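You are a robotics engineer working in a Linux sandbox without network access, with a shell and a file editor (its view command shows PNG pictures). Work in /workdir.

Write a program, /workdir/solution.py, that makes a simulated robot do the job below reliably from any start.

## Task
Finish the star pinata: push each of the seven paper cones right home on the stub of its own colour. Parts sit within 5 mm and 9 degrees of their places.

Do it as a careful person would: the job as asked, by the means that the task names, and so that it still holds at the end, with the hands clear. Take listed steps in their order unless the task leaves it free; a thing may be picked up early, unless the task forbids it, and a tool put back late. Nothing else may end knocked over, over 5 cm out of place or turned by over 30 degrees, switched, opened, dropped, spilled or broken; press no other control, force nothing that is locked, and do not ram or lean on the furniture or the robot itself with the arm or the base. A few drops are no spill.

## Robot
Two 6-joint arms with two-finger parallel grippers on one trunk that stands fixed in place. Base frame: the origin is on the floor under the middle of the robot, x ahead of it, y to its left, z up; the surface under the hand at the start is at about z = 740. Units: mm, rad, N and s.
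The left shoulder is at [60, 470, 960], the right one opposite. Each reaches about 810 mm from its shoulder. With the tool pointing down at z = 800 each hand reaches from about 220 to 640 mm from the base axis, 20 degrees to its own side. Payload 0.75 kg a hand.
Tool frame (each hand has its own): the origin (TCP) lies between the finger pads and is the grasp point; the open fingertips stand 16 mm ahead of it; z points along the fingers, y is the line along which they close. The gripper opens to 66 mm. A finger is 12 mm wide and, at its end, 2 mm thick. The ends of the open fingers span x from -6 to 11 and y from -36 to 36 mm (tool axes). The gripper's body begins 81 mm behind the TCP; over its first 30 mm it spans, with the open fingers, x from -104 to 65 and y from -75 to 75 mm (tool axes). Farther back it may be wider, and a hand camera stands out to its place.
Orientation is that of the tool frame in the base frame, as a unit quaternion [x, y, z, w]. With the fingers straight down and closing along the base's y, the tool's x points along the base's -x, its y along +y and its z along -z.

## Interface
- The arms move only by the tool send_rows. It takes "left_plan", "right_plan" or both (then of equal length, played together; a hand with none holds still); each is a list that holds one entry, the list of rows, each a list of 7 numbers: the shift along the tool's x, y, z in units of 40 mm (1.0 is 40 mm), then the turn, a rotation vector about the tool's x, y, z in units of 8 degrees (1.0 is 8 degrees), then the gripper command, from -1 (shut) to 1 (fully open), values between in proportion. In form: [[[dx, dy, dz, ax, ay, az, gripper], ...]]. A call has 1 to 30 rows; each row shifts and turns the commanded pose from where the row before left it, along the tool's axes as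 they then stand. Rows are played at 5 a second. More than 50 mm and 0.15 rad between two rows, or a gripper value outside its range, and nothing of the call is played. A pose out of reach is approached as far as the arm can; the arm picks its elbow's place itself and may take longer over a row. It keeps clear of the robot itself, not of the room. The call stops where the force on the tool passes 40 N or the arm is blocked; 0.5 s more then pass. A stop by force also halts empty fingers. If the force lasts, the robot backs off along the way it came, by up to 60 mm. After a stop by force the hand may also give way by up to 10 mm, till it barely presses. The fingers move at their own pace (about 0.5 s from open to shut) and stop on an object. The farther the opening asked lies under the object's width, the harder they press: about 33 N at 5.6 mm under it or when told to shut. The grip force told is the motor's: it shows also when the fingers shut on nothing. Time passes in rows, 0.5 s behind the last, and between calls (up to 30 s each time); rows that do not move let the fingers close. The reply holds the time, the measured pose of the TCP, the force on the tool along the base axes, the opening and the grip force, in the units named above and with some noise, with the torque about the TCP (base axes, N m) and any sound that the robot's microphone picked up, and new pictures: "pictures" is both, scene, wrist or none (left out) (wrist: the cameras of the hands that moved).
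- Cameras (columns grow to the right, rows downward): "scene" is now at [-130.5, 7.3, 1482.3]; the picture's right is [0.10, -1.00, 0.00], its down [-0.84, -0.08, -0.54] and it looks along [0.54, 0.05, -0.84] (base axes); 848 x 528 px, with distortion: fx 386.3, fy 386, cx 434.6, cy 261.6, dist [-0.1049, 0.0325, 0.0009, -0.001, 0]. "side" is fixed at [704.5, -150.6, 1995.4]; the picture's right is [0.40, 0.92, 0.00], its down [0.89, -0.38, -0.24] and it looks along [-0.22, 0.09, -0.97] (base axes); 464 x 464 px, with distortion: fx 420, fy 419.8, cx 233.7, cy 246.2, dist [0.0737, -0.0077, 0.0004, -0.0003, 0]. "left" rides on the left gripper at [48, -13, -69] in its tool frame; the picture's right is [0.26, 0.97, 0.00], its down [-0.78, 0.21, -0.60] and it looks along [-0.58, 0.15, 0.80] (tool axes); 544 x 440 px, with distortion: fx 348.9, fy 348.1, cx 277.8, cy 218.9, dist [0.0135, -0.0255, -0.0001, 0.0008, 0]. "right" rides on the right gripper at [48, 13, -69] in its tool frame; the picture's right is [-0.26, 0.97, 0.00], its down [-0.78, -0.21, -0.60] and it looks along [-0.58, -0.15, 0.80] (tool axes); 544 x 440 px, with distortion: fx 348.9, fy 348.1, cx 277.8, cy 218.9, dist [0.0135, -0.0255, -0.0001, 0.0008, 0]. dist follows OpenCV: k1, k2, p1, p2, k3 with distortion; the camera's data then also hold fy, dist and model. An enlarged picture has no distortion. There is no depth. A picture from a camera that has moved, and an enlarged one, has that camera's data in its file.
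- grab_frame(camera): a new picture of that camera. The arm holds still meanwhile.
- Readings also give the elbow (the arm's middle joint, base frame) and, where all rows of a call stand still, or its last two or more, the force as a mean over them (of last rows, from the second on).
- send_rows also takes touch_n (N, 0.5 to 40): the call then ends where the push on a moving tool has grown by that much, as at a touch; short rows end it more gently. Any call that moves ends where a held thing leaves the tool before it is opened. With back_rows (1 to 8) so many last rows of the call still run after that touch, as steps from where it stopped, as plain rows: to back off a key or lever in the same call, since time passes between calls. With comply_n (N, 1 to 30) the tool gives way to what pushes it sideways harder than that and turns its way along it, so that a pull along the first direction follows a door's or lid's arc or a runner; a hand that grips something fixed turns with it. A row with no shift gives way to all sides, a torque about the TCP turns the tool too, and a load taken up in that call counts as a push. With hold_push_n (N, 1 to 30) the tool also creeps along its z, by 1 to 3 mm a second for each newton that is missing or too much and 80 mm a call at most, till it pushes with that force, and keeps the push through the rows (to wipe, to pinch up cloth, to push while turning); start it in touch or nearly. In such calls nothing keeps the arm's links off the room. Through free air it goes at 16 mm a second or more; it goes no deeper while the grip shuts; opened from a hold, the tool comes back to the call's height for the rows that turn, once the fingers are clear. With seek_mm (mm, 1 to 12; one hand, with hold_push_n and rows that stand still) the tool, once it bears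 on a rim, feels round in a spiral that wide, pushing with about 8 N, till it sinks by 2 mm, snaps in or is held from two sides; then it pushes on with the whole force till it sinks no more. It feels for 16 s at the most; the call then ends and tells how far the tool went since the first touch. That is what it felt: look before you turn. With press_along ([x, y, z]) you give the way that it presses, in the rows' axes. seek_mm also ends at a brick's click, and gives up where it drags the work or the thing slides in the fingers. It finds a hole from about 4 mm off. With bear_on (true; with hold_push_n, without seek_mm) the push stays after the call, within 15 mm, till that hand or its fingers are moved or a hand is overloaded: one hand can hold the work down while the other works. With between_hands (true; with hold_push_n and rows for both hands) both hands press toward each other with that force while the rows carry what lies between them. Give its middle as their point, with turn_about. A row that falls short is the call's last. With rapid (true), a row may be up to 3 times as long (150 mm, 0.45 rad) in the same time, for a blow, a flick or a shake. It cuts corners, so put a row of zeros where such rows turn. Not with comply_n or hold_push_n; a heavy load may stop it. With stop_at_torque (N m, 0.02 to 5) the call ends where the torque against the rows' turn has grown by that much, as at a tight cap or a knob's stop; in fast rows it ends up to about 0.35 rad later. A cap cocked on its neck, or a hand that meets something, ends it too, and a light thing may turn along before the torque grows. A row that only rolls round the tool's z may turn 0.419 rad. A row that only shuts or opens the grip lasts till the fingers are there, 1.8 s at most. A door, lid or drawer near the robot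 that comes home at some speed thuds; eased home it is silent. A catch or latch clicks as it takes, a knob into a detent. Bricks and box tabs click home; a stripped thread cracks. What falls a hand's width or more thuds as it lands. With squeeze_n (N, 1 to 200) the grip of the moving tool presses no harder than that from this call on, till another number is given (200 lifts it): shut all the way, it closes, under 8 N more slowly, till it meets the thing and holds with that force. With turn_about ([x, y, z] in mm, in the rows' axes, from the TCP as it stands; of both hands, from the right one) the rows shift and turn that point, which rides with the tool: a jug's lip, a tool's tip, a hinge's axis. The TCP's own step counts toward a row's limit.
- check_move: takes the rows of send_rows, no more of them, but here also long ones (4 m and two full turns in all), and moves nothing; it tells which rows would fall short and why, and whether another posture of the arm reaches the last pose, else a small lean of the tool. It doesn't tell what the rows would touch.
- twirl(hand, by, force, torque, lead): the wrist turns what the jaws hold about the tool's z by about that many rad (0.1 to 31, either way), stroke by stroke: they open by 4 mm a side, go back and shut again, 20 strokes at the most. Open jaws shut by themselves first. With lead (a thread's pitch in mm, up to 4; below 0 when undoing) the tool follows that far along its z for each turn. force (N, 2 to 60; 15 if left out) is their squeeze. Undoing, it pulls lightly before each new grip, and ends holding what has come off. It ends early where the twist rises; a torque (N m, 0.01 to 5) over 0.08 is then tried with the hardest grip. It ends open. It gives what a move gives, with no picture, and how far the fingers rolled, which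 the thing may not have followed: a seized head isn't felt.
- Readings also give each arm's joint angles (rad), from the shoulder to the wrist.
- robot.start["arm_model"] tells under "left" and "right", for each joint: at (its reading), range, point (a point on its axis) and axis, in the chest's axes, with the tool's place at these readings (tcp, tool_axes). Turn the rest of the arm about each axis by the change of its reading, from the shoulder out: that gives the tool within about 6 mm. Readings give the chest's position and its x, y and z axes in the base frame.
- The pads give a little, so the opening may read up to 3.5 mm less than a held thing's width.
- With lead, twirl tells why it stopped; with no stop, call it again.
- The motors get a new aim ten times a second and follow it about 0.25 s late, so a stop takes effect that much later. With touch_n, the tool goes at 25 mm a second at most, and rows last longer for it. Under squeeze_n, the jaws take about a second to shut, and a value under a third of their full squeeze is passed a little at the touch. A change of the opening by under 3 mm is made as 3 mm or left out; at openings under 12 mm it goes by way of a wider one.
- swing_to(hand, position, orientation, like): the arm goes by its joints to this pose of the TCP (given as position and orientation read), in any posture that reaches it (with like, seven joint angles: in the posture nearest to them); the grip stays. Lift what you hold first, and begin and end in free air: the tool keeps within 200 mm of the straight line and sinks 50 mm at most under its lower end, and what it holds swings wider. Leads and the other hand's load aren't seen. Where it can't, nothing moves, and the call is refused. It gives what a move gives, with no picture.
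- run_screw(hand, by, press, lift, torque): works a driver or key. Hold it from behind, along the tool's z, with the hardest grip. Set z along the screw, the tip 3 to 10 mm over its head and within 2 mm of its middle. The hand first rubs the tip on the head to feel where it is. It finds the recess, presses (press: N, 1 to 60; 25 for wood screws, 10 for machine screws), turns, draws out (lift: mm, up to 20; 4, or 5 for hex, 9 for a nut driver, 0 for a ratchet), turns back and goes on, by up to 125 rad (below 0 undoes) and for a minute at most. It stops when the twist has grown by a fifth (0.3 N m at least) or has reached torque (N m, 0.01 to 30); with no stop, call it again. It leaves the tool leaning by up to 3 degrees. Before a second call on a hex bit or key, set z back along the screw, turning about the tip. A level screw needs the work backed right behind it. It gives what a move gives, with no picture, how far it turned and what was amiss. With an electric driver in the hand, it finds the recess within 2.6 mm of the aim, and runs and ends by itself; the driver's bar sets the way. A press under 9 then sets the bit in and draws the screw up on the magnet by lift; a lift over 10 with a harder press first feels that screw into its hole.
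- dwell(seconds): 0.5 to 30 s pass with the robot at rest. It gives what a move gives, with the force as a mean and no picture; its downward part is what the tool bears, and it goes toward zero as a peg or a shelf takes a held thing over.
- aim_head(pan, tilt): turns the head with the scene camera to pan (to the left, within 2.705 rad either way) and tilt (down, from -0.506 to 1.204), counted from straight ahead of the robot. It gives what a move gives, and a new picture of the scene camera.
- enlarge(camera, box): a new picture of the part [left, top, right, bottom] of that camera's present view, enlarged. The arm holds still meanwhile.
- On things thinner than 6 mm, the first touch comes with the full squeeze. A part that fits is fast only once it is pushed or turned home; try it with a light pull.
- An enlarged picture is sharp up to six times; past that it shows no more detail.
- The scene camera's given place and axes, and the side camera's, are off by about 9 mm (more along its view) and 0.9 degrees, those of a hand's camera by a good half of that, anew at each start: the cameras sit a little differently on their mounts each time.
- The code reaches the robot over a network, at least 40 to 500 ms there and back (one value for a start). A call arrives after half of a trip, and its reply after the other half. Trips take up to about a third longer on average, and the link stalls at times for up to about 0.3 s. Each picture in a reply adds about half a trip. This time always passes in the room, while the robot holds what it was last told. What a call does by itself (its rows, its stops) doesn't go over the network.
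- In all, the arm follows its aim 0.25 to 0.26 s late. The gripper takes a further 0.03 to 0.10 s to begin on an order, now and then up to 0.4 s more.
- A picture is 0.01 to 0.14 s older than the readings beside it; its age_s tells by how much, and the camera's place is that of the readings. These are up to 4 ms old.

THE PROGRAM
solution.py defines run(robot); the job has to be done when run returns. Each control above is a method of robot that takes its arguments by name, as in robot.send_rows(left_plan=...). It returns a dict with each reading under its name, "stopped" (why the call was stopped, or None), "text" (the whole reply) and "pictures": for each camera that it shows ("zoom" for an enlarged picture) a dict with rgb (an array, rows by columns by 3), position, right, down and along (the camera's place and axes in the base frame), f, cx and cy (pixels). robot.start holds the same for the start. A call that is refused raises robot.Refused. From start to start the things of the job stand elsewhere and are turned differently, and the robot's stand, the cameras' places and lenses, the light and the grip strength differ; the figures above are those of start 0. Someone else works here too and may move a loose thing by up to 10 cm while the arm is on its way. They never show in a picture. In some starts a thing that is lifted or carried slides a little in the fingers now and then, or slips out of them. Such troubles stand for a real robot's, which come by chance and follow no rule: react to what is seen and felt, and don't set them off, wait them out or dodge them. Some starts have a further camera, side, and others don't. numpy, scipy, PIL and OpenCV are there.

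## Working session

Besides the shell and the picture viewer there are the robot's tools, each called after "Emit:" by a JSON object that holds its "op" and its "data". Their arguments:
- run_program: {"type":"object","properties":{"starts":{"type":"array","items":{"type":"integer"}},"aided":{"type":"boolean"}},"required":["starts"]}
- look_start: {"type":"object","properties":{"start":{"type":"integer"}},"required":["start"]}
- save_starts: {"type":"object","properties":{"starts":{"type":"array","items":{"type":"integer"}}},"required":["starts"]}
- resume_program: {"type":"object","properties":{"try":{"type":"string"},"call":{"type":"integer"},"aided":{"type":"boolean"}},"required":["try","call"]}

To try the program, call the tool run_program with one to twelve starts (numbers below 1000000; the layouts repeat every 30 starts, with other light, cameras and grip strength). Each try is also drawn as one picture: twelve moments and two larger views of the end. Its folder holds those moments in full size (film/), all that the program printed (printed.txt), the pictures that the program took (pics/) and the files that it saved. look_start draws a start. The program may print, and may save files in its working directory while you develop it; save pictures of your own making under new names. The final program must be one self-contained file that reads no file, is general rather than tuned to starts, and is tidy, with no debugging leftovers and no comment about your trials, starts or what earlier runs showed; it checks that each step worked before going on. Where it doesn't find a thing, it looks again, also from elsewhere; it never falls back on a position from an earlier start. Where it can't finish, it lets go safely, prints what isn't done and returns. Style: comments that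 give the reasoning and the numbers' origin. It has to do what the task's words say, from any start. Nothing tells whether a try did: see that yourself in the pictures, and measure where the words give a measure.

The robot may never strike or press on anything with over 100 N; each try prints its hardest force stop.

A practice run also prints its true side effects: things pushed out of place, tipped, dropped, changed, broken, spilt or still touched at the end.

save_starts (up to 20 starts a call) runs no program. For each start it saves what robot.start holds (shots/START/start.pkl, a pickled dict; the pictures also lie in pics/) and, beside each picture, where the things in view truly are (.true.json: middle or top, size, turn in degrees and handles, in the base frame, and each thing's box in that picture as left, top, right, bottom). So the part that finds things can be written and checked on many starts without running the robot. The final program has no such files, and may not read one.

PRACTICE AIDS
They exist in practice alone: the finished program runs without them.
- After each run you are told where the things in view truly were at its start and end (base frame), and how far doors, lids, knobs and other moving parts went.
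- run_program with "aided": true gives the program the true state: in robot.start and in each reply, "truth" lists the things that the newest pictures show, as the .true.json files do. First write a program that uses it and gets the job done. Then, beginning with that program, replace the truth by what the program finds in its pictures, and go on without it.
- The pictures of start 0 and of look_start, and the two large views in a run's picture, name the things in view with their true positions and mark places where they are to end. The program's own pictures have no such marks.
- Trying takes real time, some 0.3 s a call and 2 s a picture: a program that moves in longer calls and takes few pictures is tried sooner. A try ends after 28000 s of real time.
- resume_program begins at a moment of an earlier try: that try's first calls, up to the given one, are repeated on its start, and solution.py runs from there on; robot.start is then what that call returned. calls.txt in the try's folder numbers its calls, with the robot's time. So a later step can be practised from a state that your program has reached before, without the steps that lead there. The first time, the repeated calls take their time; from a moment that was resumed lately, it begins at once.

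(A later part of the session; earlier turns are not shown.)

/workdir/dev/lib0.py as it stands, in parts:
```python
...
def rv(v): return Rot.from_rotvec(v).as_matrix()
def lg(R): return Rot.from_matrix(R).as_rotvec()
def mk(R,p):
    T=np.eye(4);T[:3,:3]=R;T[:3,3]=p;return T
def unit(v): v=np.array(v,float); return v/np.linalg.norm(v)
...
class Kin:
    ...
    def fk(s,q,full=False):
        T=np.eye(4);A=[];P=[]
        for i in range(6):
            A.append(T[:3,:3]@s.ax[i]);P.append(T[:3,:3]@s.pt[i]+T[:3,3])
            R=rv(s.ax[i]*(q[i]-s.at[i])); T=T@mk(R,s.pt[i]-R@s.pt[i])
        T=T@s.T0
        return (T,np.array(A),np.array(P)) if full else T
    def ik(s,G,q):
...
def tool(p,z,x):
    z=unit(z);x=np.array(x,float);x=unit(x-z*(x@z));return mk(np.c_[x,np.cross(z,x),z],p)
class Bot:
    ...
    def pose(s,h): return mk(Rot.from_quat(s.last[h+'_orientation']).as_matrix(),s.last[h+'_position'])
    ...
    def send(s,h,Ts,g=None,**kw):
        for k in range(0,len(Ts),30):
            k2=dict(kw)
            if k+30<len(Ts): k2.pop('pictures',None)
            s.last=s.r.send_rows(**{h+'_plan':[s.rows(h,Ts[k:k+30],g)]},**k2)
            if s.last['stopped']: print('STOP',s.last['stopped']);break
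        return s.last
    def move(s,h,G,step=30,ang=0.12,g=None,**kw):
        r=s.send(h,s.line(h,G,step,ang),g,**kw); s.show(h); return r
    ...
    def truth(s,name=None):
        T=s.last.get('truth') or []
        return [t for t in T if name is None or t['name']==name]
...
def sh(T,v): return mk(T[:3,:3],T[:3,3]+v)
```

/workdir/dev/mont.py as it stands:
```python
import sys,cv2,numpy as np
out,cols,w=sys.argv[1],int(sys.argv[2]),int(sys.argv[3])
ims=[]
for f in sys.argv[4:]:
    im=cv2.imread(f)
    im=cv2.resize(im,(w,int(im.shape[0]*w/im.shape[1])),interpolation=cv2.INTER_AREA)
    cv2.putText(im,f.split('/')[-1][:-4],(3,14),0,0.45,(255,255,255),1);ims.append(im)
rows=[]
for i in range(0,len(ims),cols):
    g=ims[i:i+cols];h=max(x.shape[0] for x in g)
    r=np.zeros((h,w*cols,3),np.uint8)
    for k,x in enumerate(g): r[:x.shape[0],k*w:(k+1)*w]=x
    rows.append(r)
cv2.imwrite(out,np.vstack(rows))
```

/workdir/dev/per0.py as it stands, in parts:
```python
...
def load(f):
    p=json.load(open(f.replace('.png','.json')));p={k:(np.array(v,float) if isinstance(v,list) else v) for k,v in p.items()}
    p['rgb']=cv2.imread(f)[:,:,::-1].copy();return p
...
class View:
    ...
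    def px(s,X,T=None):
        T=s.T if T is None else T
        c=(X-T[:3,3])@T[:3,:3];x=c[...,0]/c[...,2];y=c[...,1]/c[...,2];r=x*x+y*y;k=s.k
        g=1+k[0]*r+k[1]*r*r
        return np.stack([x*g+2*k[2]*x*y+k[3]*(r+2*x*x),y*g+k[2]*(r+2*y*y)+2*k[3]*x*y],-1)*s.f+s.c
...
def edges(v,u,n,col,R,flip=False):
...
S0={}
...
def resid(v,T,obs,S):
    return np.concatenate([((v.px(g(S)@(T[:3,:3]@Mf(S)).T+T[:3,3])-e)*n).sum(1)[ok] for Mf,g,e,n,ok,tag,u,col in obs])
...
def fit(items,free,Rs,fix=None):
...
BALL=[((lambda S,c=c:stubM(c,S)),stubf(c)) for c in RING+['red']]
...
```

```bash
cd /workdir/dev; cat >> per0.py <<'E'
S0.update(c0=20,c1=4,f0=23.1,f1=23,m=22.6,b0=20,b1=28,rb0=22.4,rb1=21.55)
E
cat > e3.py <<'E'
def run(robot):
    b=Bot(robot); B=np.array(b.truth('pinata ball')[0]['centre']);B[2]=858.5
    b.show=lambda h:None
    b.move('left',tool([400,600,1100],[0,0,-1],[-1,0,0]))
    rng=np.random.default_rng(1);log=[];h='right'
    def rec(tag):
        r=b.last;log.append(dict(tag=tag,cmd=b.cmd[h].copy(),pose=b.pose(h),q=b.q(h),F=r[h+'_wrist_force'],M=r[h+'_ft_torque'],pic=r['pictures'].get(h),t=r['time']))
    def ins(az,back):
        e=np.radians(22);a=np.array([np.cos(az)*np.cos(e),np.sin(az)*np.cos(e),np.sin(e)]);up=unit([0,0,1]-a*a[2]);th=np.radians(47)
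        return tool(B+a*(68.6+15+back),-(a*np.cos(th)+up*np.sin(th)),-a),a,up
    d=unit([B[0]-60,B[1]+470,0])
    b.move(h,tool([300,-200,1100],[0,0,-1],-d))
    # views of the ball from several postures
    for az,rad,zz,roll in [(-120,200,1060,0),(-150,220,1040,0),(-90,220,1060,0),(-60,200,1080,0),(-120,120,1100,0),(-120,300,1000,0),(-100,260,960,0),(-140,160,1080,.8),(-90,140,1080,1.2),(-90,160,1040,1.8),(-100,140,1060,2.2),(-120,140,1080,1.2),(-120,140,1080,0),(-120,140,1080,-1),(-120,140,1060,-2),(-120,140,1080,-1),(-120,200,1060,0)]:
        P=B+[rad*np.cos(np.radians(az)),rad*np.sin(np.radians(az)),0];P[2]=zz
        v=unit(B-P);T=tool(P,v,[0,0,-1]);T[:3,:3]=T[:3,:3]@rv([0,0,roll])@rv([0,0.55,0])
        q=b.kin[h].ik(T,b.q(h))
        if q is None: print('no ik',az,rad);continue
        q0=b.kin[h].ik(b.cmd[h],b.q(h));n=int(np.abs(q-q0).max()/.05)+2
        b.send(h,[b.kin[h].fk(q0+(q-q0)*k/n) for k in range(1,n+1)],pictures='wrist');rec('view')
    G,a,up=ins(np.radians(-90),90)
    q=b.kin[h].ik(G,b.q(h)+[0,0,0,0,0,2]);print(q)
    q0=b.kin[h].ik(b.cmd[h],b.q(h));n=int(np.abs(q-q0).max()/.07)+2
    b.send(h,[b.kin[h].fk(q0+(q-q0)*k/n) for k in range(1,n+1)]);rec('go')
    for ax in(np.array([1,0,0]),np.array([0,1,0]),np.array([0,0,1])):
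        for s in [1.5]*5+[-1.5]*10+[1.5]*5:
            b.move(h,sh(b.cmd[h],ax*s));rec('small')
    for k in range(6):
        b.move(h,sh(b.cmd[h],-a*8),step=2);rec('axis')
    b.last=robot.dwell(seconds=3);rec('dwell')
    pickle.dump((log,robot.start['arm_model'],b.truth),open('log.pkl','wb')) if 0 else pickle.dump((log,robot.start['arm_model']),open('log.pkl','wb'))
E
cat lib0.py e3.py > ../solution.py
```

```text
(no output)
```

Emit:
{"op": "run_program", "data": {"starts": [3,7], "aided": true}}

```text
start 3: the program ran to its end; ended at 164 s after 90 calls; force stops 0; side effects: none; picture: runs/007_start3/film.png
truly, at the start (base frame, mm): pinata ball middle [407.0, 12.0, 849.0], turned 63.0 degrees; paper cone middle [376.0, -346.0, 801.0], turned -88.0 degrees; paper cone middle [330.0, 452.0, 801.0], turned 9.0 degrees; paper cone middle [371.0, -235.0, 801.0], turned 174.0 degrees; paper cone middle [540.0, -192.0, 801.0], turned -136.0 degrees; paper cone middle [267.0, 273.0, 801.0], turned -39.0 degrees; paper cone middle [366.0, 301.0, 801.0], turned -163.0 degrees; paper cone middle [269.0, 190.0, 801.0], turned -144.0 degrees
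truly, at the end (base frame, mm): pinata ball middle [407.0, 12.0, 849.0], turned 63.0 degrees; paper cone middle [376.0, -346.0, 801.0], turned -88.0 degrees; paper cone middle [330.0, 452.0, 801.0], turned 9.0 degrees; paper cone middle [371.0, -235.0, 801.0], turned 174.0 degrees; paper cone middle [540.0, -192.0, 801.0], turned -136.0 degrees; paper cone middle [267.0, 273.0, 801.0], turned -39.0 degrees; paper cone middle [366.0, 301.0, 801.0], turned -163.0 degrees; paper cone middle [269.0, 190.0, 801.0], turned -144.0 degrees; steamer lid middle [395.0, 825.0, 766.0], turned -90.0 degrees; pinata leaflet middle [724.0, -386.0, 873.0], turned -93.0 degrees
no ik -60 200
[0.62 0.32 1.65 0.36 0.98 2.02]

start 7: the program ran to its end; ended at 149 s after 90 calls; force stops 0; side effects: none; picture: runs/007_start7/film.png
truly, at the start (base frame, mm): pinata ball middle [389.0, -3.0, 849.0], turned -115.0 degrees; paper cone middle [506.0, -531.0, 801.0], turned 158.0 degrees; paper cone middle [390.0, 306.0, 801.0], turned 46.0 degrees; paper cone middle [365.0, -212.0, 801.0], turned 123.0 degrees; paper cone middle [530.0, -394.0, 801.0], turned -121.0 degrees; paper cone middle [311.0, 207.0, 801.0], turned -106.0 degrees; paper cone middle [516.0, 338.0, 801.0], turned -7.0 degrees; paper cone middle [471.0, 235.0, 801.0], turned 81.0 degrees
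truly, at the end (base frame, mm): pinata ball middle [389.0, -3.0, 849.0], turned -115.0 degrees; paper cone middle [506.0, -531.0, 801.0], turned 158.0 degrees; paper cone middle [390.0, 306.0, 801.0], turned 46.0 degrees; paper cone middle [365.0, -212.0, 801.0], turned 123.0 degrees; paper cone middle [530.0, -394.0, 801.0], turned -121.0 degrees; paper cone middle [311.0, 207.0, 801.0], turned -106.0 degrees; paper cone middle [516.0, 338.0, 801.0], turned -7.0 degrees; paper cone middle [471.0, 235.0, 801.0], turned 81.0 degrees; steamer lid middle [495.0, 725.0, 766.0], turned -90.0 degrees
no ik -60 200
[0.62 0.25 1.76 0.37 0.95 2.  ]
```

```bash
cd /workdir/dev; cat > an3.py <<'E'
from per0 import *
import sys
for run,B,yaw in [('007_start3',[407,12,858.5],63),('007_start7',[389,-3,858.5],-115)]:
    log,m=pickle.load(open(f'../runs/{run}/log.pkl','rb'));K=Kin(m['right'])
    TB=mk(rv([0,0,d(yaw)]),B)
    for i,l in enumerate(log):
        qc=K.ik(l['cmd'],l['q']);lag=np.degrees(l['q']-qc) if qc is not None else None
        s=''
        if l['tag']=='view':
            it=[[View(l['pic']),TB.copy(),BALL]];O=fit(it,[],[45,35,25,15,8,4,3])
            E=TB@np.linalg.inv(it[0][1]);Tt=E@l['pose'];l['true']=Tt
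            s=f"true-read {Tt[:3,3]-l['pose'][:3,3]} {np.degrees(lg(E[:3,:3]))} res {np.median(np.abs(resid(it[0][0],it[0][1],O[0],S0))):.2f} fkerr {np.linalg.norm(K.fk(l['q'])[:3,3]-l['pose'][:3,3]):.1f}"
            print(l['q'],'lag',lag,s)
        elif run.endswith('3') and (i<48 or i>76): print(l['tag'],np.round(l['cmd'][:3,3],1),'err',l['pose'][:3,3]-l['cmd'][:3,3],'lag',lag,l['F'])
    pickle.dump((log,m),open(f'../runs/{run}/log2.pkl','wb'))
E
python3 an3.py
```

```text
[ 0.87 -0.02  1.62  0.04  1.33 -0.17] lag [-0.2   0.78 -0.55  0.11  0.73  0.12] true-read [ -4.82 -11.1    4.71] [-1.83  0.69  1.55] res 0.26 fkerr 0.7
[ 1.28 -0.02  1.69 -0.23  1.23  0.81] lag [-0.14 -0.37 -0.1   0.41  0.11 -0.15] true-read [-5.01 -8.37  2.7 ] [-2.61  0.12  1.03] res 0.22 fkerr 0.3
[ 0.54  0.14  1.42  0.24  1.44 -1.04] lag [ 0.   -0.58  0.8   0.21 -0.32  0.3 ] true-read [ -1.05 -12.17   6.54] [-1.27  0.88  1.83] res 0.27 fkerr 0.2
[ 0.92  0.59  0.55 -0.01  2.08 -0.13] lag [-0.17 -0.91  1.19  0.32 -0.7  -0.18] true-read [-4.29 -8.1   7.85] [-1.86  0.77  1.56] res 0.26 fkerr 0.5
[ 0.74 -0.52  2.37  0.26  0.75 -0.44] lag [ 0.54 -0.24  0.09  0.16 -0.05  0.66] true-read [ -5.67 -11.71   1.7 ] [-1.99  0.63  1.73] res 0.29 fkerr 0.8
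[ 0.36 -0.09  2.16  0.77  0.86 -1.49] lag [-0.19 -0.76  0.94  0.7   0.17 -0.56] true-read [ -3.  -11.8   3.4] [-0.31  0.44  2.34] res 0.32 fkerr 0.5
[0.88 0.07 1.49 0.36 1.32 0.81] lag [-0.33 -0.54  0.58  0.51  0.01 -0.4 ] true-read [-5.6  -5.3   6.44] [-1.45  0.44  2.12] res 0.24 fkerr 0.5
[0.56 0.71 0.54 0.64 2.09 0.33] lag [-0.18 -0.99  1.83  0.16 -0.9   0.24] true-read [-0.67 -9.36 10.33] [-0.62  0.48  2.44] res 0.24 fkerr 0.5
[0.4  0.5  1.25 0.94 1.7  0.4 ] lag [-0.03  1.04  0.15  0.33  0.1  -0.3 ] true-read [-0.36 -8.09 12.3 ] [ 0.37 -0.02  2.4 ] res 0.28 fkerr 0.5
[0.45 0.26 1.57 1.05 1.36 0.84] lag [-0.21  0.86  0.05  0.3   0.34 -0.14] true-read [ 0.26 -4.93 12.23] [ 0.33 -0.06  2.58] res 0.24 fkerr 0.6
[0.66 0.23 1.36 0.61 1.49 0.65] lag [-0.31  0.57  0.96  0.53 -0.19  0.24] true-read [-3.68 -4.53  9.9 ] [-0.94  0.53  2.41] res 0.21 fkerr 0.4
[ 0.91  0.34  1.04  0.01  1.75 -0.12] lag [-0.13 -0.53  0.41  0.59 -0.05  0.6 ] true-read [-4.16 -9.02  7.34] [-1.9   0.83  1.56] res 0.24 fkerr 0.2
[ 1.12  0.18  1.38 -0.47  1.41 -0.76] lag [ 0.12  0.71 -0.06  0.61  0.29  0.43] true-read [ -0.71 -11.8    6.33] [-2.62  0.46  0.51] res 0.21 fkerr 0.7
[ 1.16 -0.07  1.96 -0.98  0.73 -1.12] lag [ 0.31  0.63 -0.08 -0.08  0.61  0.92] true-read [  6.47 -12.55   6.73] [-2.5  -0.75 -0.58] res 0.23 fkerr 0.3
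[ 1.12  0.15  1.39 -0.48  1.4  -0.77] lag [ 0.24 -0.77  0.84  0.03 -0.31 -0.2 ] true-read [ -0.77 -11.77   6.35] [-2.65  0.32  0.54] res 0.20 fkerr 0.4
[ 0.88 -0.02  1.62  0.04  1.32 -0.18] lag [ 0.09  0.55 -0.27 -0.01  0.11 -0.17] true-read [ -4.28 -11.34   4.72] [-1.89  0.7   1.62] res 0.27 fkerr 0.9
go [ 407.  -149.   923.5] err [-1.28  1.47  4.57] lag [ 0.11 -0.58  0.08  0.5   0.08 -0.7 ] [0.8, -0.3, 2.5]
small [ 408.5 -149.   923.5] err [-2.98  1.07  3.67] lag [ 0.11 -0.68  0.41  0.57 -0.06 -0.52] [-2.7, -1.6, 0.2]
small [ 410.  -149.   923.5] err [-3.18 -0.13  1.47] lag [ 0.06 -0.49  0.57  0.57  0.02 -0.45] [-4.9, -3.0, -0.8]
small [ 411.5 -149.   923.5] err [-3.38  0.67  1.17] lag [ 0.17 -0.42  0.5   0.58  0.04 -0.38] [-4.4, -3.2, -0.8]
small [ 413.  -149.   923.5] err [-2.58  0.57  2.07] lag [ 0.06 -0.46  0.32  0.58  0.24 -0.31] [-6.0, -2.6, -0.2]
small [ 414.5 -149.   923.5] err [-3.18  0.77  1.97] lag [ 0.06 -0.45  0.37  0.59  0.14 -0.24] [-4.5, -2.5, -0.3]
small [ 413.  -149.   923.5] err [-1.58  0.77  2.07] lag [-0.06 -0.23  0.04  0.58  0.29 -0.31] [-2.9, -1.2, 0.5]
small [ 411.5 -149.   923.5] err [-0.08  0.77  1.97] lag [-0.17  0.1  -0.29  0.58  0.44 -0.37] [2.0, 1.1, 0.5]
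small [ 410.  -149.   923.5] err [1.22 0.57 1.07] lag [-0.28  0.31 -0.57  0.57  0.58 -0.44] [1.8, 2.2, 1.0]
small [ 408.5 -149.   923.5] err [ 0.62 -0.13 -1.43] lag [-0.29  0.52 -0.38  0.56  0.45 -0.51] [4.3, 2.6, 0.1]
small [ 407.  -149.   923.5] err [ 0.42  0.37 -2.73] lag [-0.17  0.62 -0.42  0.55  0.48 -0.59] [4.5, 2.5, 0.7]
small [ 405.5 -149.   923.5] err [ 0.02 -0.63 -5.43] lag [-0.29  0.84 -0.24  0.66  0.34 -0.66] [5.8, 3.1, -0.1]
small [ 404.  -149.   923.5] err [ 0.72 -0.43 -6.03] lag [-0.35  1.05 -0.45  0.65  0.49 -0.67] [6.3, 3.2, -0.6]
small [ 402.5 -149.   923.5] err [ 0.72 -0.23 -6.63] lag [-0.35  1.14 -0.49  0.65  0.63 -0.52] [6.7, 4.0, -0.8]
small [ 401.  -149.   923.5] err [-0.38  0.17 -6.03] lag [-0.19  0.95 -0.41  0.65  0.6  -0.48] [5.8, 4.0, -1.1]
small [ 399.5 -149.   923.5] err [-0.38  0.07 -6.33] lag [-0.2   1.05 -0.33  0.64  0.51 -0.51] [6.1, 3.7, -0.6]
small [ 401.  -149.   923.5] err [-1.98  0.07 -6.23] lag [-0.08  0.84 -0.01  0.65  0.37 -0.43] [4.4, 2.8, -1.6]
small [ 402.5 -149.   923.5] err [-3.48  0.07 -6.03] lag [ 0.04  0.63  0.31  0.66  0.23 -0.36] [0.2, -0.1, -2.2]
small [ 404.  -149.   923.5] err [-3.28  0.57 -4.23] lag [ 0.05  0.36  0.35  0.67  0.2  -0.29] [-1.7, -1.1, -2.5]
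small [ 405.5 -149.   923.5] err [-2.88  0.17 -2.63] lag [-0.01  0.15  0.39  0.67  0.17 -0.21] [-2.5, -1.5, -1.6]
small [ 407.  -149.   923.5] err [-3.58  0.77 -1.53] lag [ 0.11 -0.06  0.49  0.68  0.08 -0.19] [-3.5, -2.7, -1.2]
small [ 407.  -147.5  923.5] err [-2.38 -0.03 -0.13] lag [-0.05 -0.22  0.44  0.72  0.06 -0.4 ] [-4.0, -2.3, -0.6]
small [ 407.  -146.   923.5] err [-1.98 -1.23  0.47] lag [-0.21 -0.37  0.56  0.77  0.15 -0.54] [-4.0, -3.4, -1.0]
small [ 407.  -144.5  923.5] err [-2.38 -0.53  1.47] lag [-0.09 -0.47  0.51  0.82  0.12 -0.4 ] [-4.4, -3.4, -0.4]
small [ 407.  -143.   923.5] err [-1.98 -1.33  2.67] lag [-0.25 -0.62  0.46  0.87  0.21 -0.54] [-4.6, -3.7, -0.9]
small [ 407.  -141.5  923.5] err [-3.88 -0.33  1.37] lag [-0.12 -0.55  0.71  0.81  0.18 -0.4 ] [-4.6, -3.2, -0.3]
small [ 407.  -143.   923.5] err [-3.68  1.27  1.37] lag [ 0.04 -0.39  0.35  0.76  0.2  -0.2 ] [-3.1, -2.2, -0.7]
small [ 407.  -144.5  923.5] err [-2.68  1.87  1.57] lag [ 0.14 -0.24  0.11  0.71  0.23 -0.23] [-1.2, -0.9, 0.0]
small [ 407.  -146.   923.5] err [-2.08  2.47  1.47] lag [ 0.19 -0.09 -0.12  0.66  0.25 -0.14] [-0.1, 0.1, 0.0]
small [ 407.  -147.5  923.5] err [-1.18  2.47  0.77] lag [ 0.12  0.07 -0.24  0.61  0.28 -0.22] [2.4, 1.7, 1.1]
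small [ 407.  -149.   923.5] err [-0.68  2.37  0.27] lag [ 0.11  0.22 -0.42  0.56  0.3  -0.13] [2.3, 1.9, 0.8]
small [ 407.  -150.5  923.5] err [-1.28  2.17 -1.53] lag [ 0.05  0.37 -0.26  0.63  0.33 -0.22] [3.2, 2.5, -0.2]
axis [ 407.  -141.6  920.5] err [-3.78 -0.95  1.56] lag [-0.12 -0.47  0.59  0.8   0.41 -0.52] [-4.4, -3.0, -0.9]
axis [ 407.  -134.1  917.5] err [-3.68 -1.47  1.46] lag [-0.15 -0.55  0.61  0.83  0.32 -0.58] [-2.6, -4.0, 0.5]
axis [ 407.  -126.7  914.5] err [-2.68 -1.18  2.26] lag [-0.23 -0.36  0.34  0.81  0.52 -0.51] [-4.1, -3.7, 0.3]
axis [ 407.  -119.3  911.5] err [-3.18 -1.2   1.35] lag [-0.18 -0.42  0.45  0.85  0.42 -0.61] [-3.8, -3.6, 0.2]
axis [ 407.  -111.9  908.5] err [-2.08 -0.72  1.75] lag [-0.23 -0.38  0.21  0.85  0.45 -0.48] [-3.9, -3.5, 1.1]
axis [ 407.  -104.5  905.6] err [-3.88 -0.04  1.25] lag [ 0.02 -0.41  0.47  0.68  0.33 -0.36] [-3.7, -3.5, 0.0]
dwell [ 407.  -104.5  905.6] err [-3.38  0.46  1.45] lag [ 0.02 -0.3   0.36  0.68  0.33 -0.36] [-4.2, -3.7, 1.0]
[ 0.88 -0.09  1.71  0.04  1.31 -0.17] lag [-0.48  0.72 -0.26  0.27  0.29 -0.11] true-read [ 3.56  2.42 -9.8 ] [-3.29 -2.62  2.3 ] res 0.25 fkerr 0.6
[ 1.32 -0.09  1.76 -0.25  1.23  0.85] lag [ 0.02 -0.61 -0.17 -0.05  0.1  -0.13] true-read [ 8.3   5.64 -5.33] [-1.41 -3.59  2.59] res 0.27 fkerr 0.5
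[ 0.53  0.07  1.52  0.25  1.42 -1.06] lag [-0.17 -0.31  0.44  0.43 -0.01 -0.01] true-read [ -2.1    0.92 -13.07] [-4.15 -1.58  2.08] res 0.22 fkerr 0.7
[ 0.93  0.45  0.8  -0.01  1.98 -0.12] lag [-0.2  -0.39  0.33  0.33 -0.04 -0.33] true-read [ -0.03   0.55 -10.11] [-2.43 -2.39  0.61] res 0.24 fkerr 0.5
[ 0.73 -0.61  2.42  0.25  0.79 -0.45] lag [-0.12  0.33 -0.37  0.53  0.41 -0.59] true-read [ 1.56  6.66 -9.36] [-3.66 -2.45  2.91] res 0.22 fkerr 0.6
[ 0.34 -0.15  2.23  0.76  0.87 -1.51] lag [ 0.13 -0.68  0.5   0.14  0.08 -0.12] true-read [ -8.56   6.87 -15.16] [-3.51 -1.11  4.57] res 0.29 fkerr 0.5
[ 0.89 -0.01  1.58  0.35  1.29  0.82] lag [-0.36 -0.51  0.62  0.38 -0.27 -0.46] true-read [  1.06   4.2  -14.74] [-2.57 -3.41  2.14] res 0.24 fkerr 0.1
[0.56 0.55 0.81 0.6  2.   0.24] lag [-0.12 -0.44  0.42  0.24 -0.11  0.29] true-read [ -6.58   6.36 -15.73] [-3.26 -2.07  1.19] res 0.21 fkerr 0.2
[0.39 0.43 1.36 0.93 1.69 0.35] lag [ 0.    1.59 -0.99  0.1   0.73 -0.05] true-read [-12.17   8.04 -16.58] [-3.36 -1.87  3.04] res 0.24 fkerr 0.4
[0.43 0.19 1.67 1.05 1.36 0.8 ] lag [-0.48  0.78 -0.15  0.1   0.51 -0.39] true-read [-10.61  10.4  -18.04] [-3.18 -2.39  3.29] res 0.21 fkerr 0.5
[0.66 0.15 1.47 0.61 1.46 0.63] lag [-0.27  0.86  0.61  0.66 -0.21  0.08] true-read [ -4.11   5.48 -16.53] [-3.12 -2.38  2.09] res 0.24 fkerr 0.2
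[ 0.92  0.24  1.18  0.01  1.71 -0.12] lag [-0.24 -0.53  0.29  0.42 -0.04  0.2 ] true-read [ 1.34  1.56 -9.98] [-2.82 -2.59  1.25] res 0.26 fkerr 0.6
[ 1.14  0.11  1.47 -0.48  1.4  -0.73] lag [-0.03  0.83 -0.48  0.37  0.23  0.17] true-read [ 6.39  2.92 -2.63] [-2.87 -2.87  1.4 ] res 0.21 fkerr 0.3
[ 1.19 -0.14  2.02 -0.99  0.75 -1.1 ] lag [ 0.05  0.57 -0.32  0.11  0.4   0.26] true-read [ 5.45 11.44  1.5 ] [-2.66 -3.7   1.9 ] res 0.20 fkerr 0.4
[ 1.15  0.08  1.48 -0.48  1.4  -0.74] lag [ 0.32 -0.65  0.43 -0.03 -0.15 -0.52] true-read [ 6.61  3.39 -2.17] [-2.94 -3.39  1.68] res 0.19 fkerr 0.4
[ 0.89 -0.1   1.71  0.04  1.32 -0.17] lag [ 0.15  0.61 -0.37  0.04  0.41 -0.28] true-read [ 3.81  3.07 -9.63] [-3.38 -2.83  2.44] res 0.27 fkerr 0.3
```

```bash
cd /workdir/dev; cat > an4.py <<'E'
from per0 import *
for run in ['007_start3','007_start7']:
    log,m=pickle.load(open(f'../runs/{run}/log2.pkl','rb'));K=Kin(m['right'])
    L=[l for l in log if 'true' in l]
    def basis(l):
        T,A,P=K.fk(l['q'],True);p=T[:3,3];R=T[:3,:3]
        Jm=np.vstack([np.cross(A,p-P).T*np.pi/180,A.T])
        mount=np.block([[R,np.zeros((3,3))],[np.zeros((3,3)),R]])
        base=np.block([[np.eye(3),np.cross(np.eye(3),p-[400,0,860]).T*np.pi/180],[np.zeros((3,3)),np.eye(3)]])
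        # gravity torques
        pts=[(P[2],1.0,2),(P[4],0.8,4),(p-R[:,2]*110,0.7,6)]
        tau=np.array([sum(np.cross(x-P[j],[0,0,-9.8*ms])@A[j] for x,ms,k in pts if k>j) for j in range(6)])/1000
        return dict(j=Jm,m=mount,b=base,g=Jm*tau)
    y=np.concatenate([np.r_[l['true'][:3,3]-l['pose'][:3,3],np.degrees(lg(l['true'][:3,:3]@l['pose'][:3,:3].T))] for l in L])
    w=np.tile([1,1,1,4,4,4],len(L))
    for use in['j','jm','jmg','jmb','jmbg']:
        A=np.vstack([np.hstack([basis(l)[k] for k in use]) for l in L])
        x=np.linalg.solve((A*w[:,None]).T@(A*w[:,None])+.02*np.eye(A.shape[1]),(A*w[:,None]).T@(y*w))
        r=(y-A@x).reshape(-1,6);print(use,r.std(0),'\n    ',x)
E
python3 an4.py
```

```text
j [3.25 3.65 1.7  0.11 0.32 0.32] 
     [-0.54 -0.74 -0.2  -0.1   2.63 -1.9 ]
jm [0.57 1.42 1.22 0.13 0.19 0.12] 
     [-0.48  0.89 -1.02  0.02  2.   -0.99  7.62  2.24 -8.84  0.33  0.21 -0.99]
jmg [0.58 1.32 0.89 0.21 0.12 0.08] 
     [-0.41  1.25 -2.85 -0.11  2.03 -0.95  7.69  2.14 -9.61  0.29  0.09 -0.95  0.   -0.03  0.4  -0.63 -0.04 -0.09]
jmb [0.4  0.55 0.37 0.08 0.09 0.06] 
     [-0.59  0.65 -0.32  0.17  1.75 -0.66  7.7   2.32 -8.32  0.03  0.14 -0.66  1.42  1.73  2.92 -0.23 -0.55  0.81]
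jmbg [0.4  0.54 0.36 0.08 0.08 0.07] 
     [-0.57  0.58 -0.32  0.15  1.8  -0.65  7.63  2.3  -8.77  0.04  0.08 -0.65  1.01  1.16  0.33 -0.4  -0.39  0.8   0.   -0.01 -0.02 -0.35  0.13  0.02]
j [4.24 3.35 1.62 0.29 0.41 0.39] 
     [ 1.83  1.36 -0.42 -3.98  0.08 -0.48]
jm [0.69 0.72 0.64 0.17 0.27 0.2 ] 
     [ 1.62  0.35 -0.59 -4.44  0.66 -0.2  -1.71  2.19 10.86 -0.56  0.12 -0.19]
jmg [0.72 0.68 0.54 0.18 0.24 0.21] 
     [ 1.61  0.53  0.48 -4.38  0.66 -0.21 -1.75  2.09 11.12 -0.52  0.15 -0.21  0.   -0.03 -0.25  0.28  0.55  0.25]
jmb [0.35 0.64 0.52 0.14 0.14 0.18] 
     [ 1.53 -0.17 -0.39 -4.33  0.69 -0.5  -1.    1.31  9.69 -0.37  0.05 -0.49  0.41  0.91 -4.93 -0.33  0.42 -0.51]
jmbg [0.31 0.63 0.49 0.15 0.14 0.18] 
     [ 1.5  -0.01  0.26 -4.29  0.68 -0.5  -1.08  1.31  9.92 -0.36  0.06 -0.49  0.37  0.85 -4.21 -0.31  0.37 -0.49  0.   -0.02 -0.15  0.11 -0.08  0.05]
```

```bash
cd /workdir/dev
cat > fing.py <<'E'
from per0 import *
def masks(rgb):
    g=cv2.GaussianBlur(rgb.astype(np.float32),(0,0),1.2).max(2)
    return g
data=[]
ims=[]
for s in range(30):
    st=pickle.load(open(f'../shots/{s}/start.pkl','rb'))
    for h in('left','right'):
        v=View(st['pictures'][h]);T=mk(Rot.from_quat(st[h+'_orientation']).as_matrix(),st[h+'_position']);M=np.linalg.inv(T)@v.T
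        if s<6: print(s,h,M[:3,3],M[:3,2],v.f,v.c)
        if s<8: ims.append(v.rgb.astype(np.uint8)[:,:,::-1])
        data.append((s,h,v,M))
cv2.imwrite('../pics/m.png',cv2.resize(np.vstack([np.hstack(ims[i:i+4]) for i in range(0,12,4)]),None,fx=.7,fy=.7,interpolation=cv2.INTER_AREA))
E
python3 fing.py
```

```text
0 left [ 48.37 -13.24 -69.73] [-0.58  0.15  0.8 ] [348.9 348.1] [277.8 218.9]
0 right [ 47.38  12.26 -70.03] [-0.58 -0.15  0.8 ] [348.9 348.1] [277.8 218.9]
1 left [ 46.94 -11.83 -69.82] [-0.58  0.15  0.8 ] [348.9 348.1] [277.8 218.9]
1 right [ 47.84  12.81 -69.9 ] [-0.58 -0.15  0.8 ] [348.9 348.1] [277.8 218.9]
2 left [ 47.21 -12.35 -69.51] [-0.58  0.15  0.8 ] [348.9 348.1] [277.8 218.9]
2 right [ 48.07  12.71 -69.8 ] [-0.58 -0.15  0.8 ] [348.9 348.1] [277.8 218.9]
3 left [ 47.4  -12.2  -69.46] [-0.58  0.15  0.8 ] [348.9 348.1] [277.8 218.9]
3 right [ 47.64  12.65 -69.57] [-0.57 -0.16  0.8 ] [348.9 348.1] [277.8 218.9]
4 left [ 46.68 -12.74 -69.78] [-0.58  0.15  0.8 ] [348.9 348.1] [277.8 218.9]
4 right [ 47.8   12.82 -69.5 ] [-0.58 -0.15  0.8 ] [348.9 348.1] [277.8 218.9]
5 left [ 48.18 -13.45 -69.88] [-0.58  0.15  0.8 ] [348.9 348.1] [277.8 218.9]
5 right [ 47.47  12.63 -69.83] [-0.58 -0.15  0.8 ] [348.9 348.1] [277.8 218.9]
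```

View /workdir/pics/m.png

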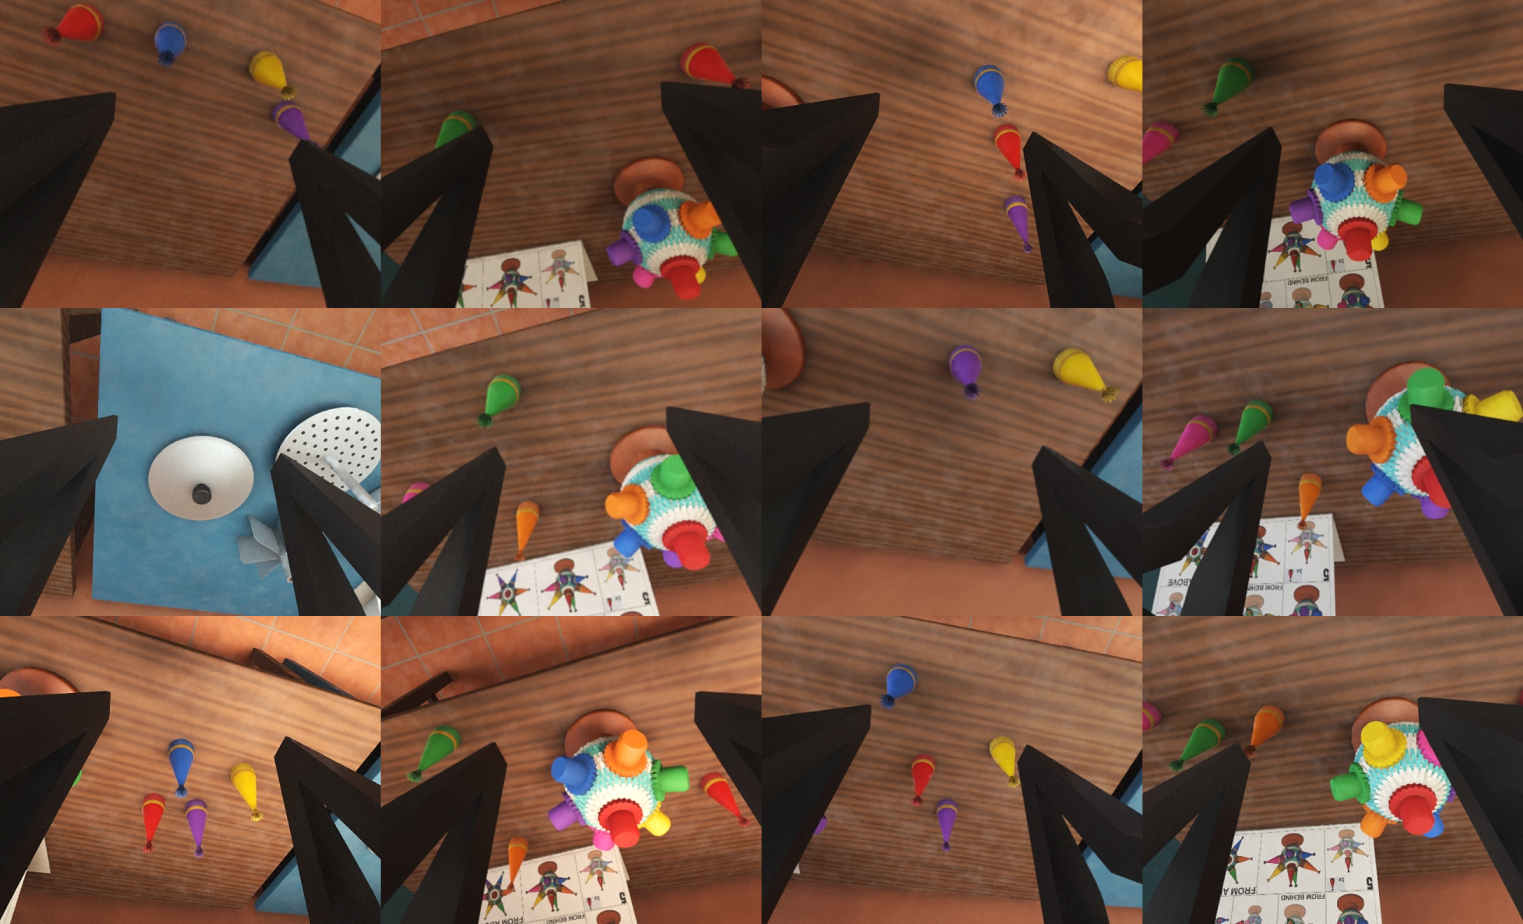

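```bash
cd /workdir/dev; cat > fing.py <<'E'
from per0 import *
import per0
from scipy.sparse import lil_matrix
lev=[40]
per0.member=lambda P,c:np.clip((lev[0]-P.max(-1))/12+.5,0,1)
data=[]
for s in range(30):
    st=pickle.load(open(f'../shots/{s}/start.pkl','rb'))
    for h in('left','right'):
        v=View(st['pictures'][h]);T=mk(Rot.from_quat(st[h+'_orientation']).as_matrix(),st[h+'_position']);M=np.linalg.inv(T)@v.T
        data.append([s,h,v,M,np.zeros(6)])
for h in('left','right'):
    Ms=[x[3] for x in data if x[1]==h];M=mk(Rot.from_matrix([m[:3,:3] for m in Ms]).mean().as_matrix(),np.mean([m[:3,3] for m in Ms],0));print(h,M.round(4).tolist())
    for x in data:
        if x[1]==h:x[3]=M
F0=np.array([[[17,-42,-20],[6,-35,16],[-6,-33,15],[-16,-33,-20]],[[17,42,-20],[6,35,16],[-6,33,15],[-16,33,-20]]],float);F=F0.copy()
def cam(x,p): return x[3]@mk(rv(np.radians(p[3:])),p[:3])
seg=[(0,np.linspace(.1,.9,9)),(1,np.linspace(.45,.8,3)),(2,np.linspace(.1,.9,9))]
def pts(F): return np.array([F[f,k]*(1-t)+F[f,k+1]*t for f in(0,1) for k,ts in seg for t in ts])
def tans(F): return np.array([(F[f,k+1]-F[f,k])*(1-2*f) for f in(0,1) for k,ts in seg for t in ts])
sig=np.array([4,4,8,.5,.5,.5]);fs=np.array([[5,5,.01],[5,1,.1],[.3,.05,2],[5,.05,.01]])
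for R in[45,30,20,10,6,4]:
    O=[]
    for x in data:
        v=x[2];g=v.rgb.max(2);lev[0]=np.percentile(np.r_[g[220:300,:25].ravel(),g[220:300,-25:].ravel()],75)*1.3+10
        T=cam(x,x[4]);u=v.px(pts(F),T);t=v.px(pts(F)+.001*tans(F),T)-u;n=np.c_[t[:,1],-t[:,0]];n/=np.linalg.norm(n,axis=1)[:,None]
        e,ok,_=edges(v,u,n,'',R);O.append((e,n,ok,u))
    def res(p):
        G=p[:24].reshape(2,4,3);X=pts(G)
        return np.concatenate([np.r_[((x[2].px(X,cam(x,p[24+6*i:30+6*i]))-e)*n).sum(1)*ok,p[24+6*i:30+6*i]/sig*.5] for i,(x,(e,n,ok,u)) in enumerate(zip(data,O))]+[((G-F0)/fs).ravel()*.5])
    N=48;sp=lil_matrix((N*60+24,384));sp[:,:24]=1
    for i in range(60):sp[N*i:N*i+N,24+6*i:30+6*i]=1
    r=least_squares(res,np.r_[F.ravel(),np.concatenate([x[4] for x in data])],jac_sparsity=sp,loss='soft_l1',f_scale=max(.7,R/10),max_nfev=30,x_scale='jac')
    F=r.x[:24].reshape(2,4,3)
    for i,x in enumerate(data):x[4]=r.x[24+6*i:30+6*i]
print(F);P=np.array([x[4] for x in data]);print(P.mean(0),P.std(0))
rr=res(r.x)[:N*60].reshape(60,N)[:,:42];print(np.sqrt((rr**2).mean(1)).round(1),[int(o[2].sum()) for o in O])
for x in data:
    if x[0] in(3,7) and x[1]=='right':
        D=cam(x,x[4])@np.linalg.inv(x[3]);print(x[0],D[:3,3],np.degrees(lg(D[:3,:3])))
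E
python3 fing.py
```

```text
left [[0.2561, -0.776, -0.5764, 47.7422], [0.9666, 0.2054, 0.153, -12.9222], [-0.0003, -0.5964, 0.8027, -69.7352], [0.0, 0.0, 0.0, 1.0]]
right [[-0.2563, -0.7759, -0.5765, 47.7762], [0.9666, -0.2055, -0.1531, 12.6415], [0.0003, -0.5965, 0.8026, -69.764], [0.0, 0.0, 0.0, 1.0]]
[[[ 13.56 -42.79 -20.  ]
  [  4.46 -33.01  16.01]
  [ -5.43 -32.62  15.15]
  [-12.75 -33.25 -20.  ]]

 [[ 13.98  42.41 -20.  ]
  [  4.77  32.42  16.03]
  [ -5.29  32.29  15.67]
  [-12.63  33.17 -20.  ]]]
[ 0.65  4.56 -0.29  0.79 -0.04  0.32] [ 4.99  7.09 13.06  4.41  2.31  1.95]
[0.5 0.6 0.  0.6 1.2 0.5 0.  0.8 0.9 1.1 0.6 0.4 0.2 0.8 0.  0.5 0.3 0.3 2.4 1.2 0.3 0.2 0.  0.2 0.  1.  0.2 0.1 0.2 0.8 2.1 0.1 1.1 0.9 0.2 1.4 0.2 0.6 0.2 0.3 0.2 1.2 0.2 2.  0.3 0.8 0.2 0.2 0.
 0.1 0.  2.  0.3 1.  0.4 0.2 0.3 0.3 0.3 0.4] [37, 42, 0, 9, 7, 11, 0, 21, 39, 15, 40, 42, 36, 17, 0, 21, 42, 42, 40, 39, 41, 40, 0, 40, 0, 18, 41, 17, 39, 21, 39, 11, 9, 42, 41, 15, 41, 12, 42, 42, 40, 15, 42, 29, 39, 19, 41, 42, 1, 34, 0, 18, 40, 33, 42, 42, 39, 42, 38, 42]
3 [ 19.43  -3.9  -40.48] [-1.09  0.3   1.14]
7 [-4.2   0.67  8.74] [-0.84  0.73 -0.21]
```

```bash
cd /workdir/dev; cat > fing.py <<'E'
from per0 import *
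from scipy.optimize import minimize
from scipy.ndimage import map_coordinates
data=[]
for s in range(30):
    st=pickle.load(open(f'../shots/{s}/start.pkl','rb'))
    for h in('left','right'):
        v=View(st['pictures'][h]);T=mk(Rot.from_quat(st[h+'_orientation']).as_matrix(),st[h+'_position']);M=np.linalg.inv(T)@v.T
        g=np.log(v.rgb.max(2)+10)
        data.append([s,h,v,M,np.zeros(3),[cv2.GaussianBlur(g,(0,0),k) for k in(3,1)]])
F0=np.array([[13.8,42.6,-20],[4.6,33,16],[-5.4,32.5,15.4],[-12.7,33,-20]])
def outl(F):
    X=[];T=[]
    for sg in(-1,1):
        G=F*[1,sg,1]
        for k,n in((0,10),(1,4),(2,10)):
            for t in np.linspace(.08,.92,n) if k!=1 else np.linspace(.2,.8,n):X.append(G[k]+(G[k+1]-G[k])*t);T.append((G[k+1]-G[k])*-sg)
    return np.array(X),np.array(T)
def score(x,F,D,lv):
    X,Tn=outl(F);v=x[2];u=v.px(X[None]-D[:,None],x[3]);t=v.px(X[None]+.001*Tn-D[:,None],x[3])-u
    n=np.stack([t[...,1],-t[...,0]],-1);n*=(4,1.5)[lv]/np.linalg.norm(n,axis=-1)[...,None]
    g=lambda p:map_coordinates(x[5][lv],[p[...,1],p[...,0]],order=1,mode='nearest')
    return np.tanh((g(u+n)-g(u-n))/.6).mean(1)
F=F0.copy()
for x in data:
    G=np.mgrid[-12:12.1:1.5,-12:12.1:1.5,-24:24.1:2].reshape(3,-1).T@x[3][:3,:3].T
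    x[4]=G[np.argmax(score(x,F,G,0))]
G=np.mgrid[-1.5:1.6:.3,-1.5:1.6:.3,-3:3.1:.5].reshape(3,-1).T
for it in range(3):
    for x in data:
        D=x[4]+G@x[3][:3,:3].T;x[4]=D[np.argmax(score(x,F,D,1))]
    idx=[(0,0),(0,1),(1,0),(1,1),(2,0),(2,2),(3,0)]
    def f(p):
        H=F.copy()
        for i,a in zip(idx,p):H[i]+=a
        return -np.mean([score(x,H,x[4][None],1)[0] for x in data[::2]+data[1::4]])
    p=minimize(f,np.zeros(7),method='Nelder-Mead',options=dict(maxfev=150,initial_simplex=np.vstack([np.zeros(7),np.eye(7)*.5]))).x
    for i,a in zip(idx,p):F[i]+=a
print(F,np.array([score(x,F,x[4][None],1)[0] for x in data]))
P=np.array([x[4]@x[3][:3,:3] for x in data]);print(P.mean(0),P.std(0),np.abs(P).max(0),np.mean([x[4] for x in data],0))
for x in data:
    if x[0] in(3,7) and x[1]=='right':print(x[0],x[4])
E
python3 fing.py
```

```text
[[ 12.45  46.84 -20.  ]
 [  4.77  32.22  16.  ]
 [ -5.59  32.5   14.48]
 [-12.5   33.   -20.  ]] [0.58 0.7  0.73 0.79 0.64 0.76 0.67 0.77 0.85 0.77 0.75 0.68 0.81 0.8  0.75 0.71 0.76 0.74 0.74 0.67 0.82 0.67 0.68 0.72 0.84 0.74 0.75 0.75 0.81 0.74 0.52 0.61 0.81 0.58 0.71 0.59 0.77 0.62 0.76
 0.76 0.83 0.78 0.82 0.83 0.74 0.7  0.71 0.79 0.65 0.69 0.76 0.73 0.65 0.53 0.75 0.79 0.57 0.71 0.59 0.69]
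[0.54 2.64 3.56] [3.   3.03 5.3 ] [ 7.8 11.7 17. ] [-4.14  0.5   1.28]
3 [ 3.33  1.53 -7.9 ]
7 [-4.44  0.98  9.46]
```

```bash
cd /workdir/dev
cat > plat.py <<'E'
from per0 import *
ims=[]
for s,cam in[(3,'scene'),(3,'side'),(12,'side'),(26,'side')]:
    st=pickle.load(open(f'../shots/{s}/start.pkl','rb'));v=View(st['pictures'][cam]);im=v.rgb.astype(np.uint8)[:,:,::-1].copy()
    for z,x,c in[(833,190,(0,255,0)),(800,200,(255,255,0))]:
        u=v.px(np.array([[x,y,z] for y in range(-650,651,50)],float))
        for p in u:cv2.circle(im,tuple(p.astype(int)),1,c,-1)
    if s==3:
        T=mk(rv([0,0,d(-93)]),[724,-386,740])
        for p in v.px(np.array([[a,b,c,1] for a in(-210,210) for b,c in((-96,0),(96,0),(0,265))])@T.T[:,:3]):cv2.circle(im,tuple(p.astype(int)),2,(0,0,255),-1)
    cv2.imwrite(f'../pics/a{len(ims)}.png',im);ims.append(im)
for h in('left','right'):
    K=Kin(st['arm_model'][h]);T,A,P=K.fk(np.zeros(6),True);print(T,A,P)
E
python3 plat.py; python3 mont.py ../pics/m.png 2 760 ../pics/a[0-3].png
```

```text
[[   1.      0.     -0.    119.54]
 [  -0.      1.      0.    470.  ]
 [   0.     -0.      1.   1759.74]
 [   0.      0.      0.      1.  ]] [[ 0.  0. -1.]
 [-0.  1.  0.]
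 [-0.  1. -0.]
 [-0.  0. -1.]
 [ 0.  1.  0.]
 [ 0. -0. -1.]] [[  60.    470.    911.9 ]
 [  60.    470.    960.  ]
 [ 119.58  470.01 1260.03]
 [ 119.57  470.03 1460.02]
 [ 119.62  469.96 1560.02]
 [ 119.64  469.97 1664.73]]
[[   1.     -0.     -0.    119.46]
 [   0.      1.      0.   -470.05]
 [   0.     -0.      1.   1759.73]
 [   0.      0.      0.      1.  ]] [[ 0.  0.  1.]
 [-0.  1.  0.]
 [-0.  1.  0.]
 [ 0.  0.  1.]
 [-0.  1. -0.]
 [-0.  0.  1.]] [[  60.   -470.    912.  ]
 [  60.   -470.    960.  ]
 [ 119.59 -469.99 1260.02]
 [ 119.66 -470.05 1459.97]
 [ 119.59 -470.01 1559.95]
 [ 119.54 -470.06 1664.69]]
```

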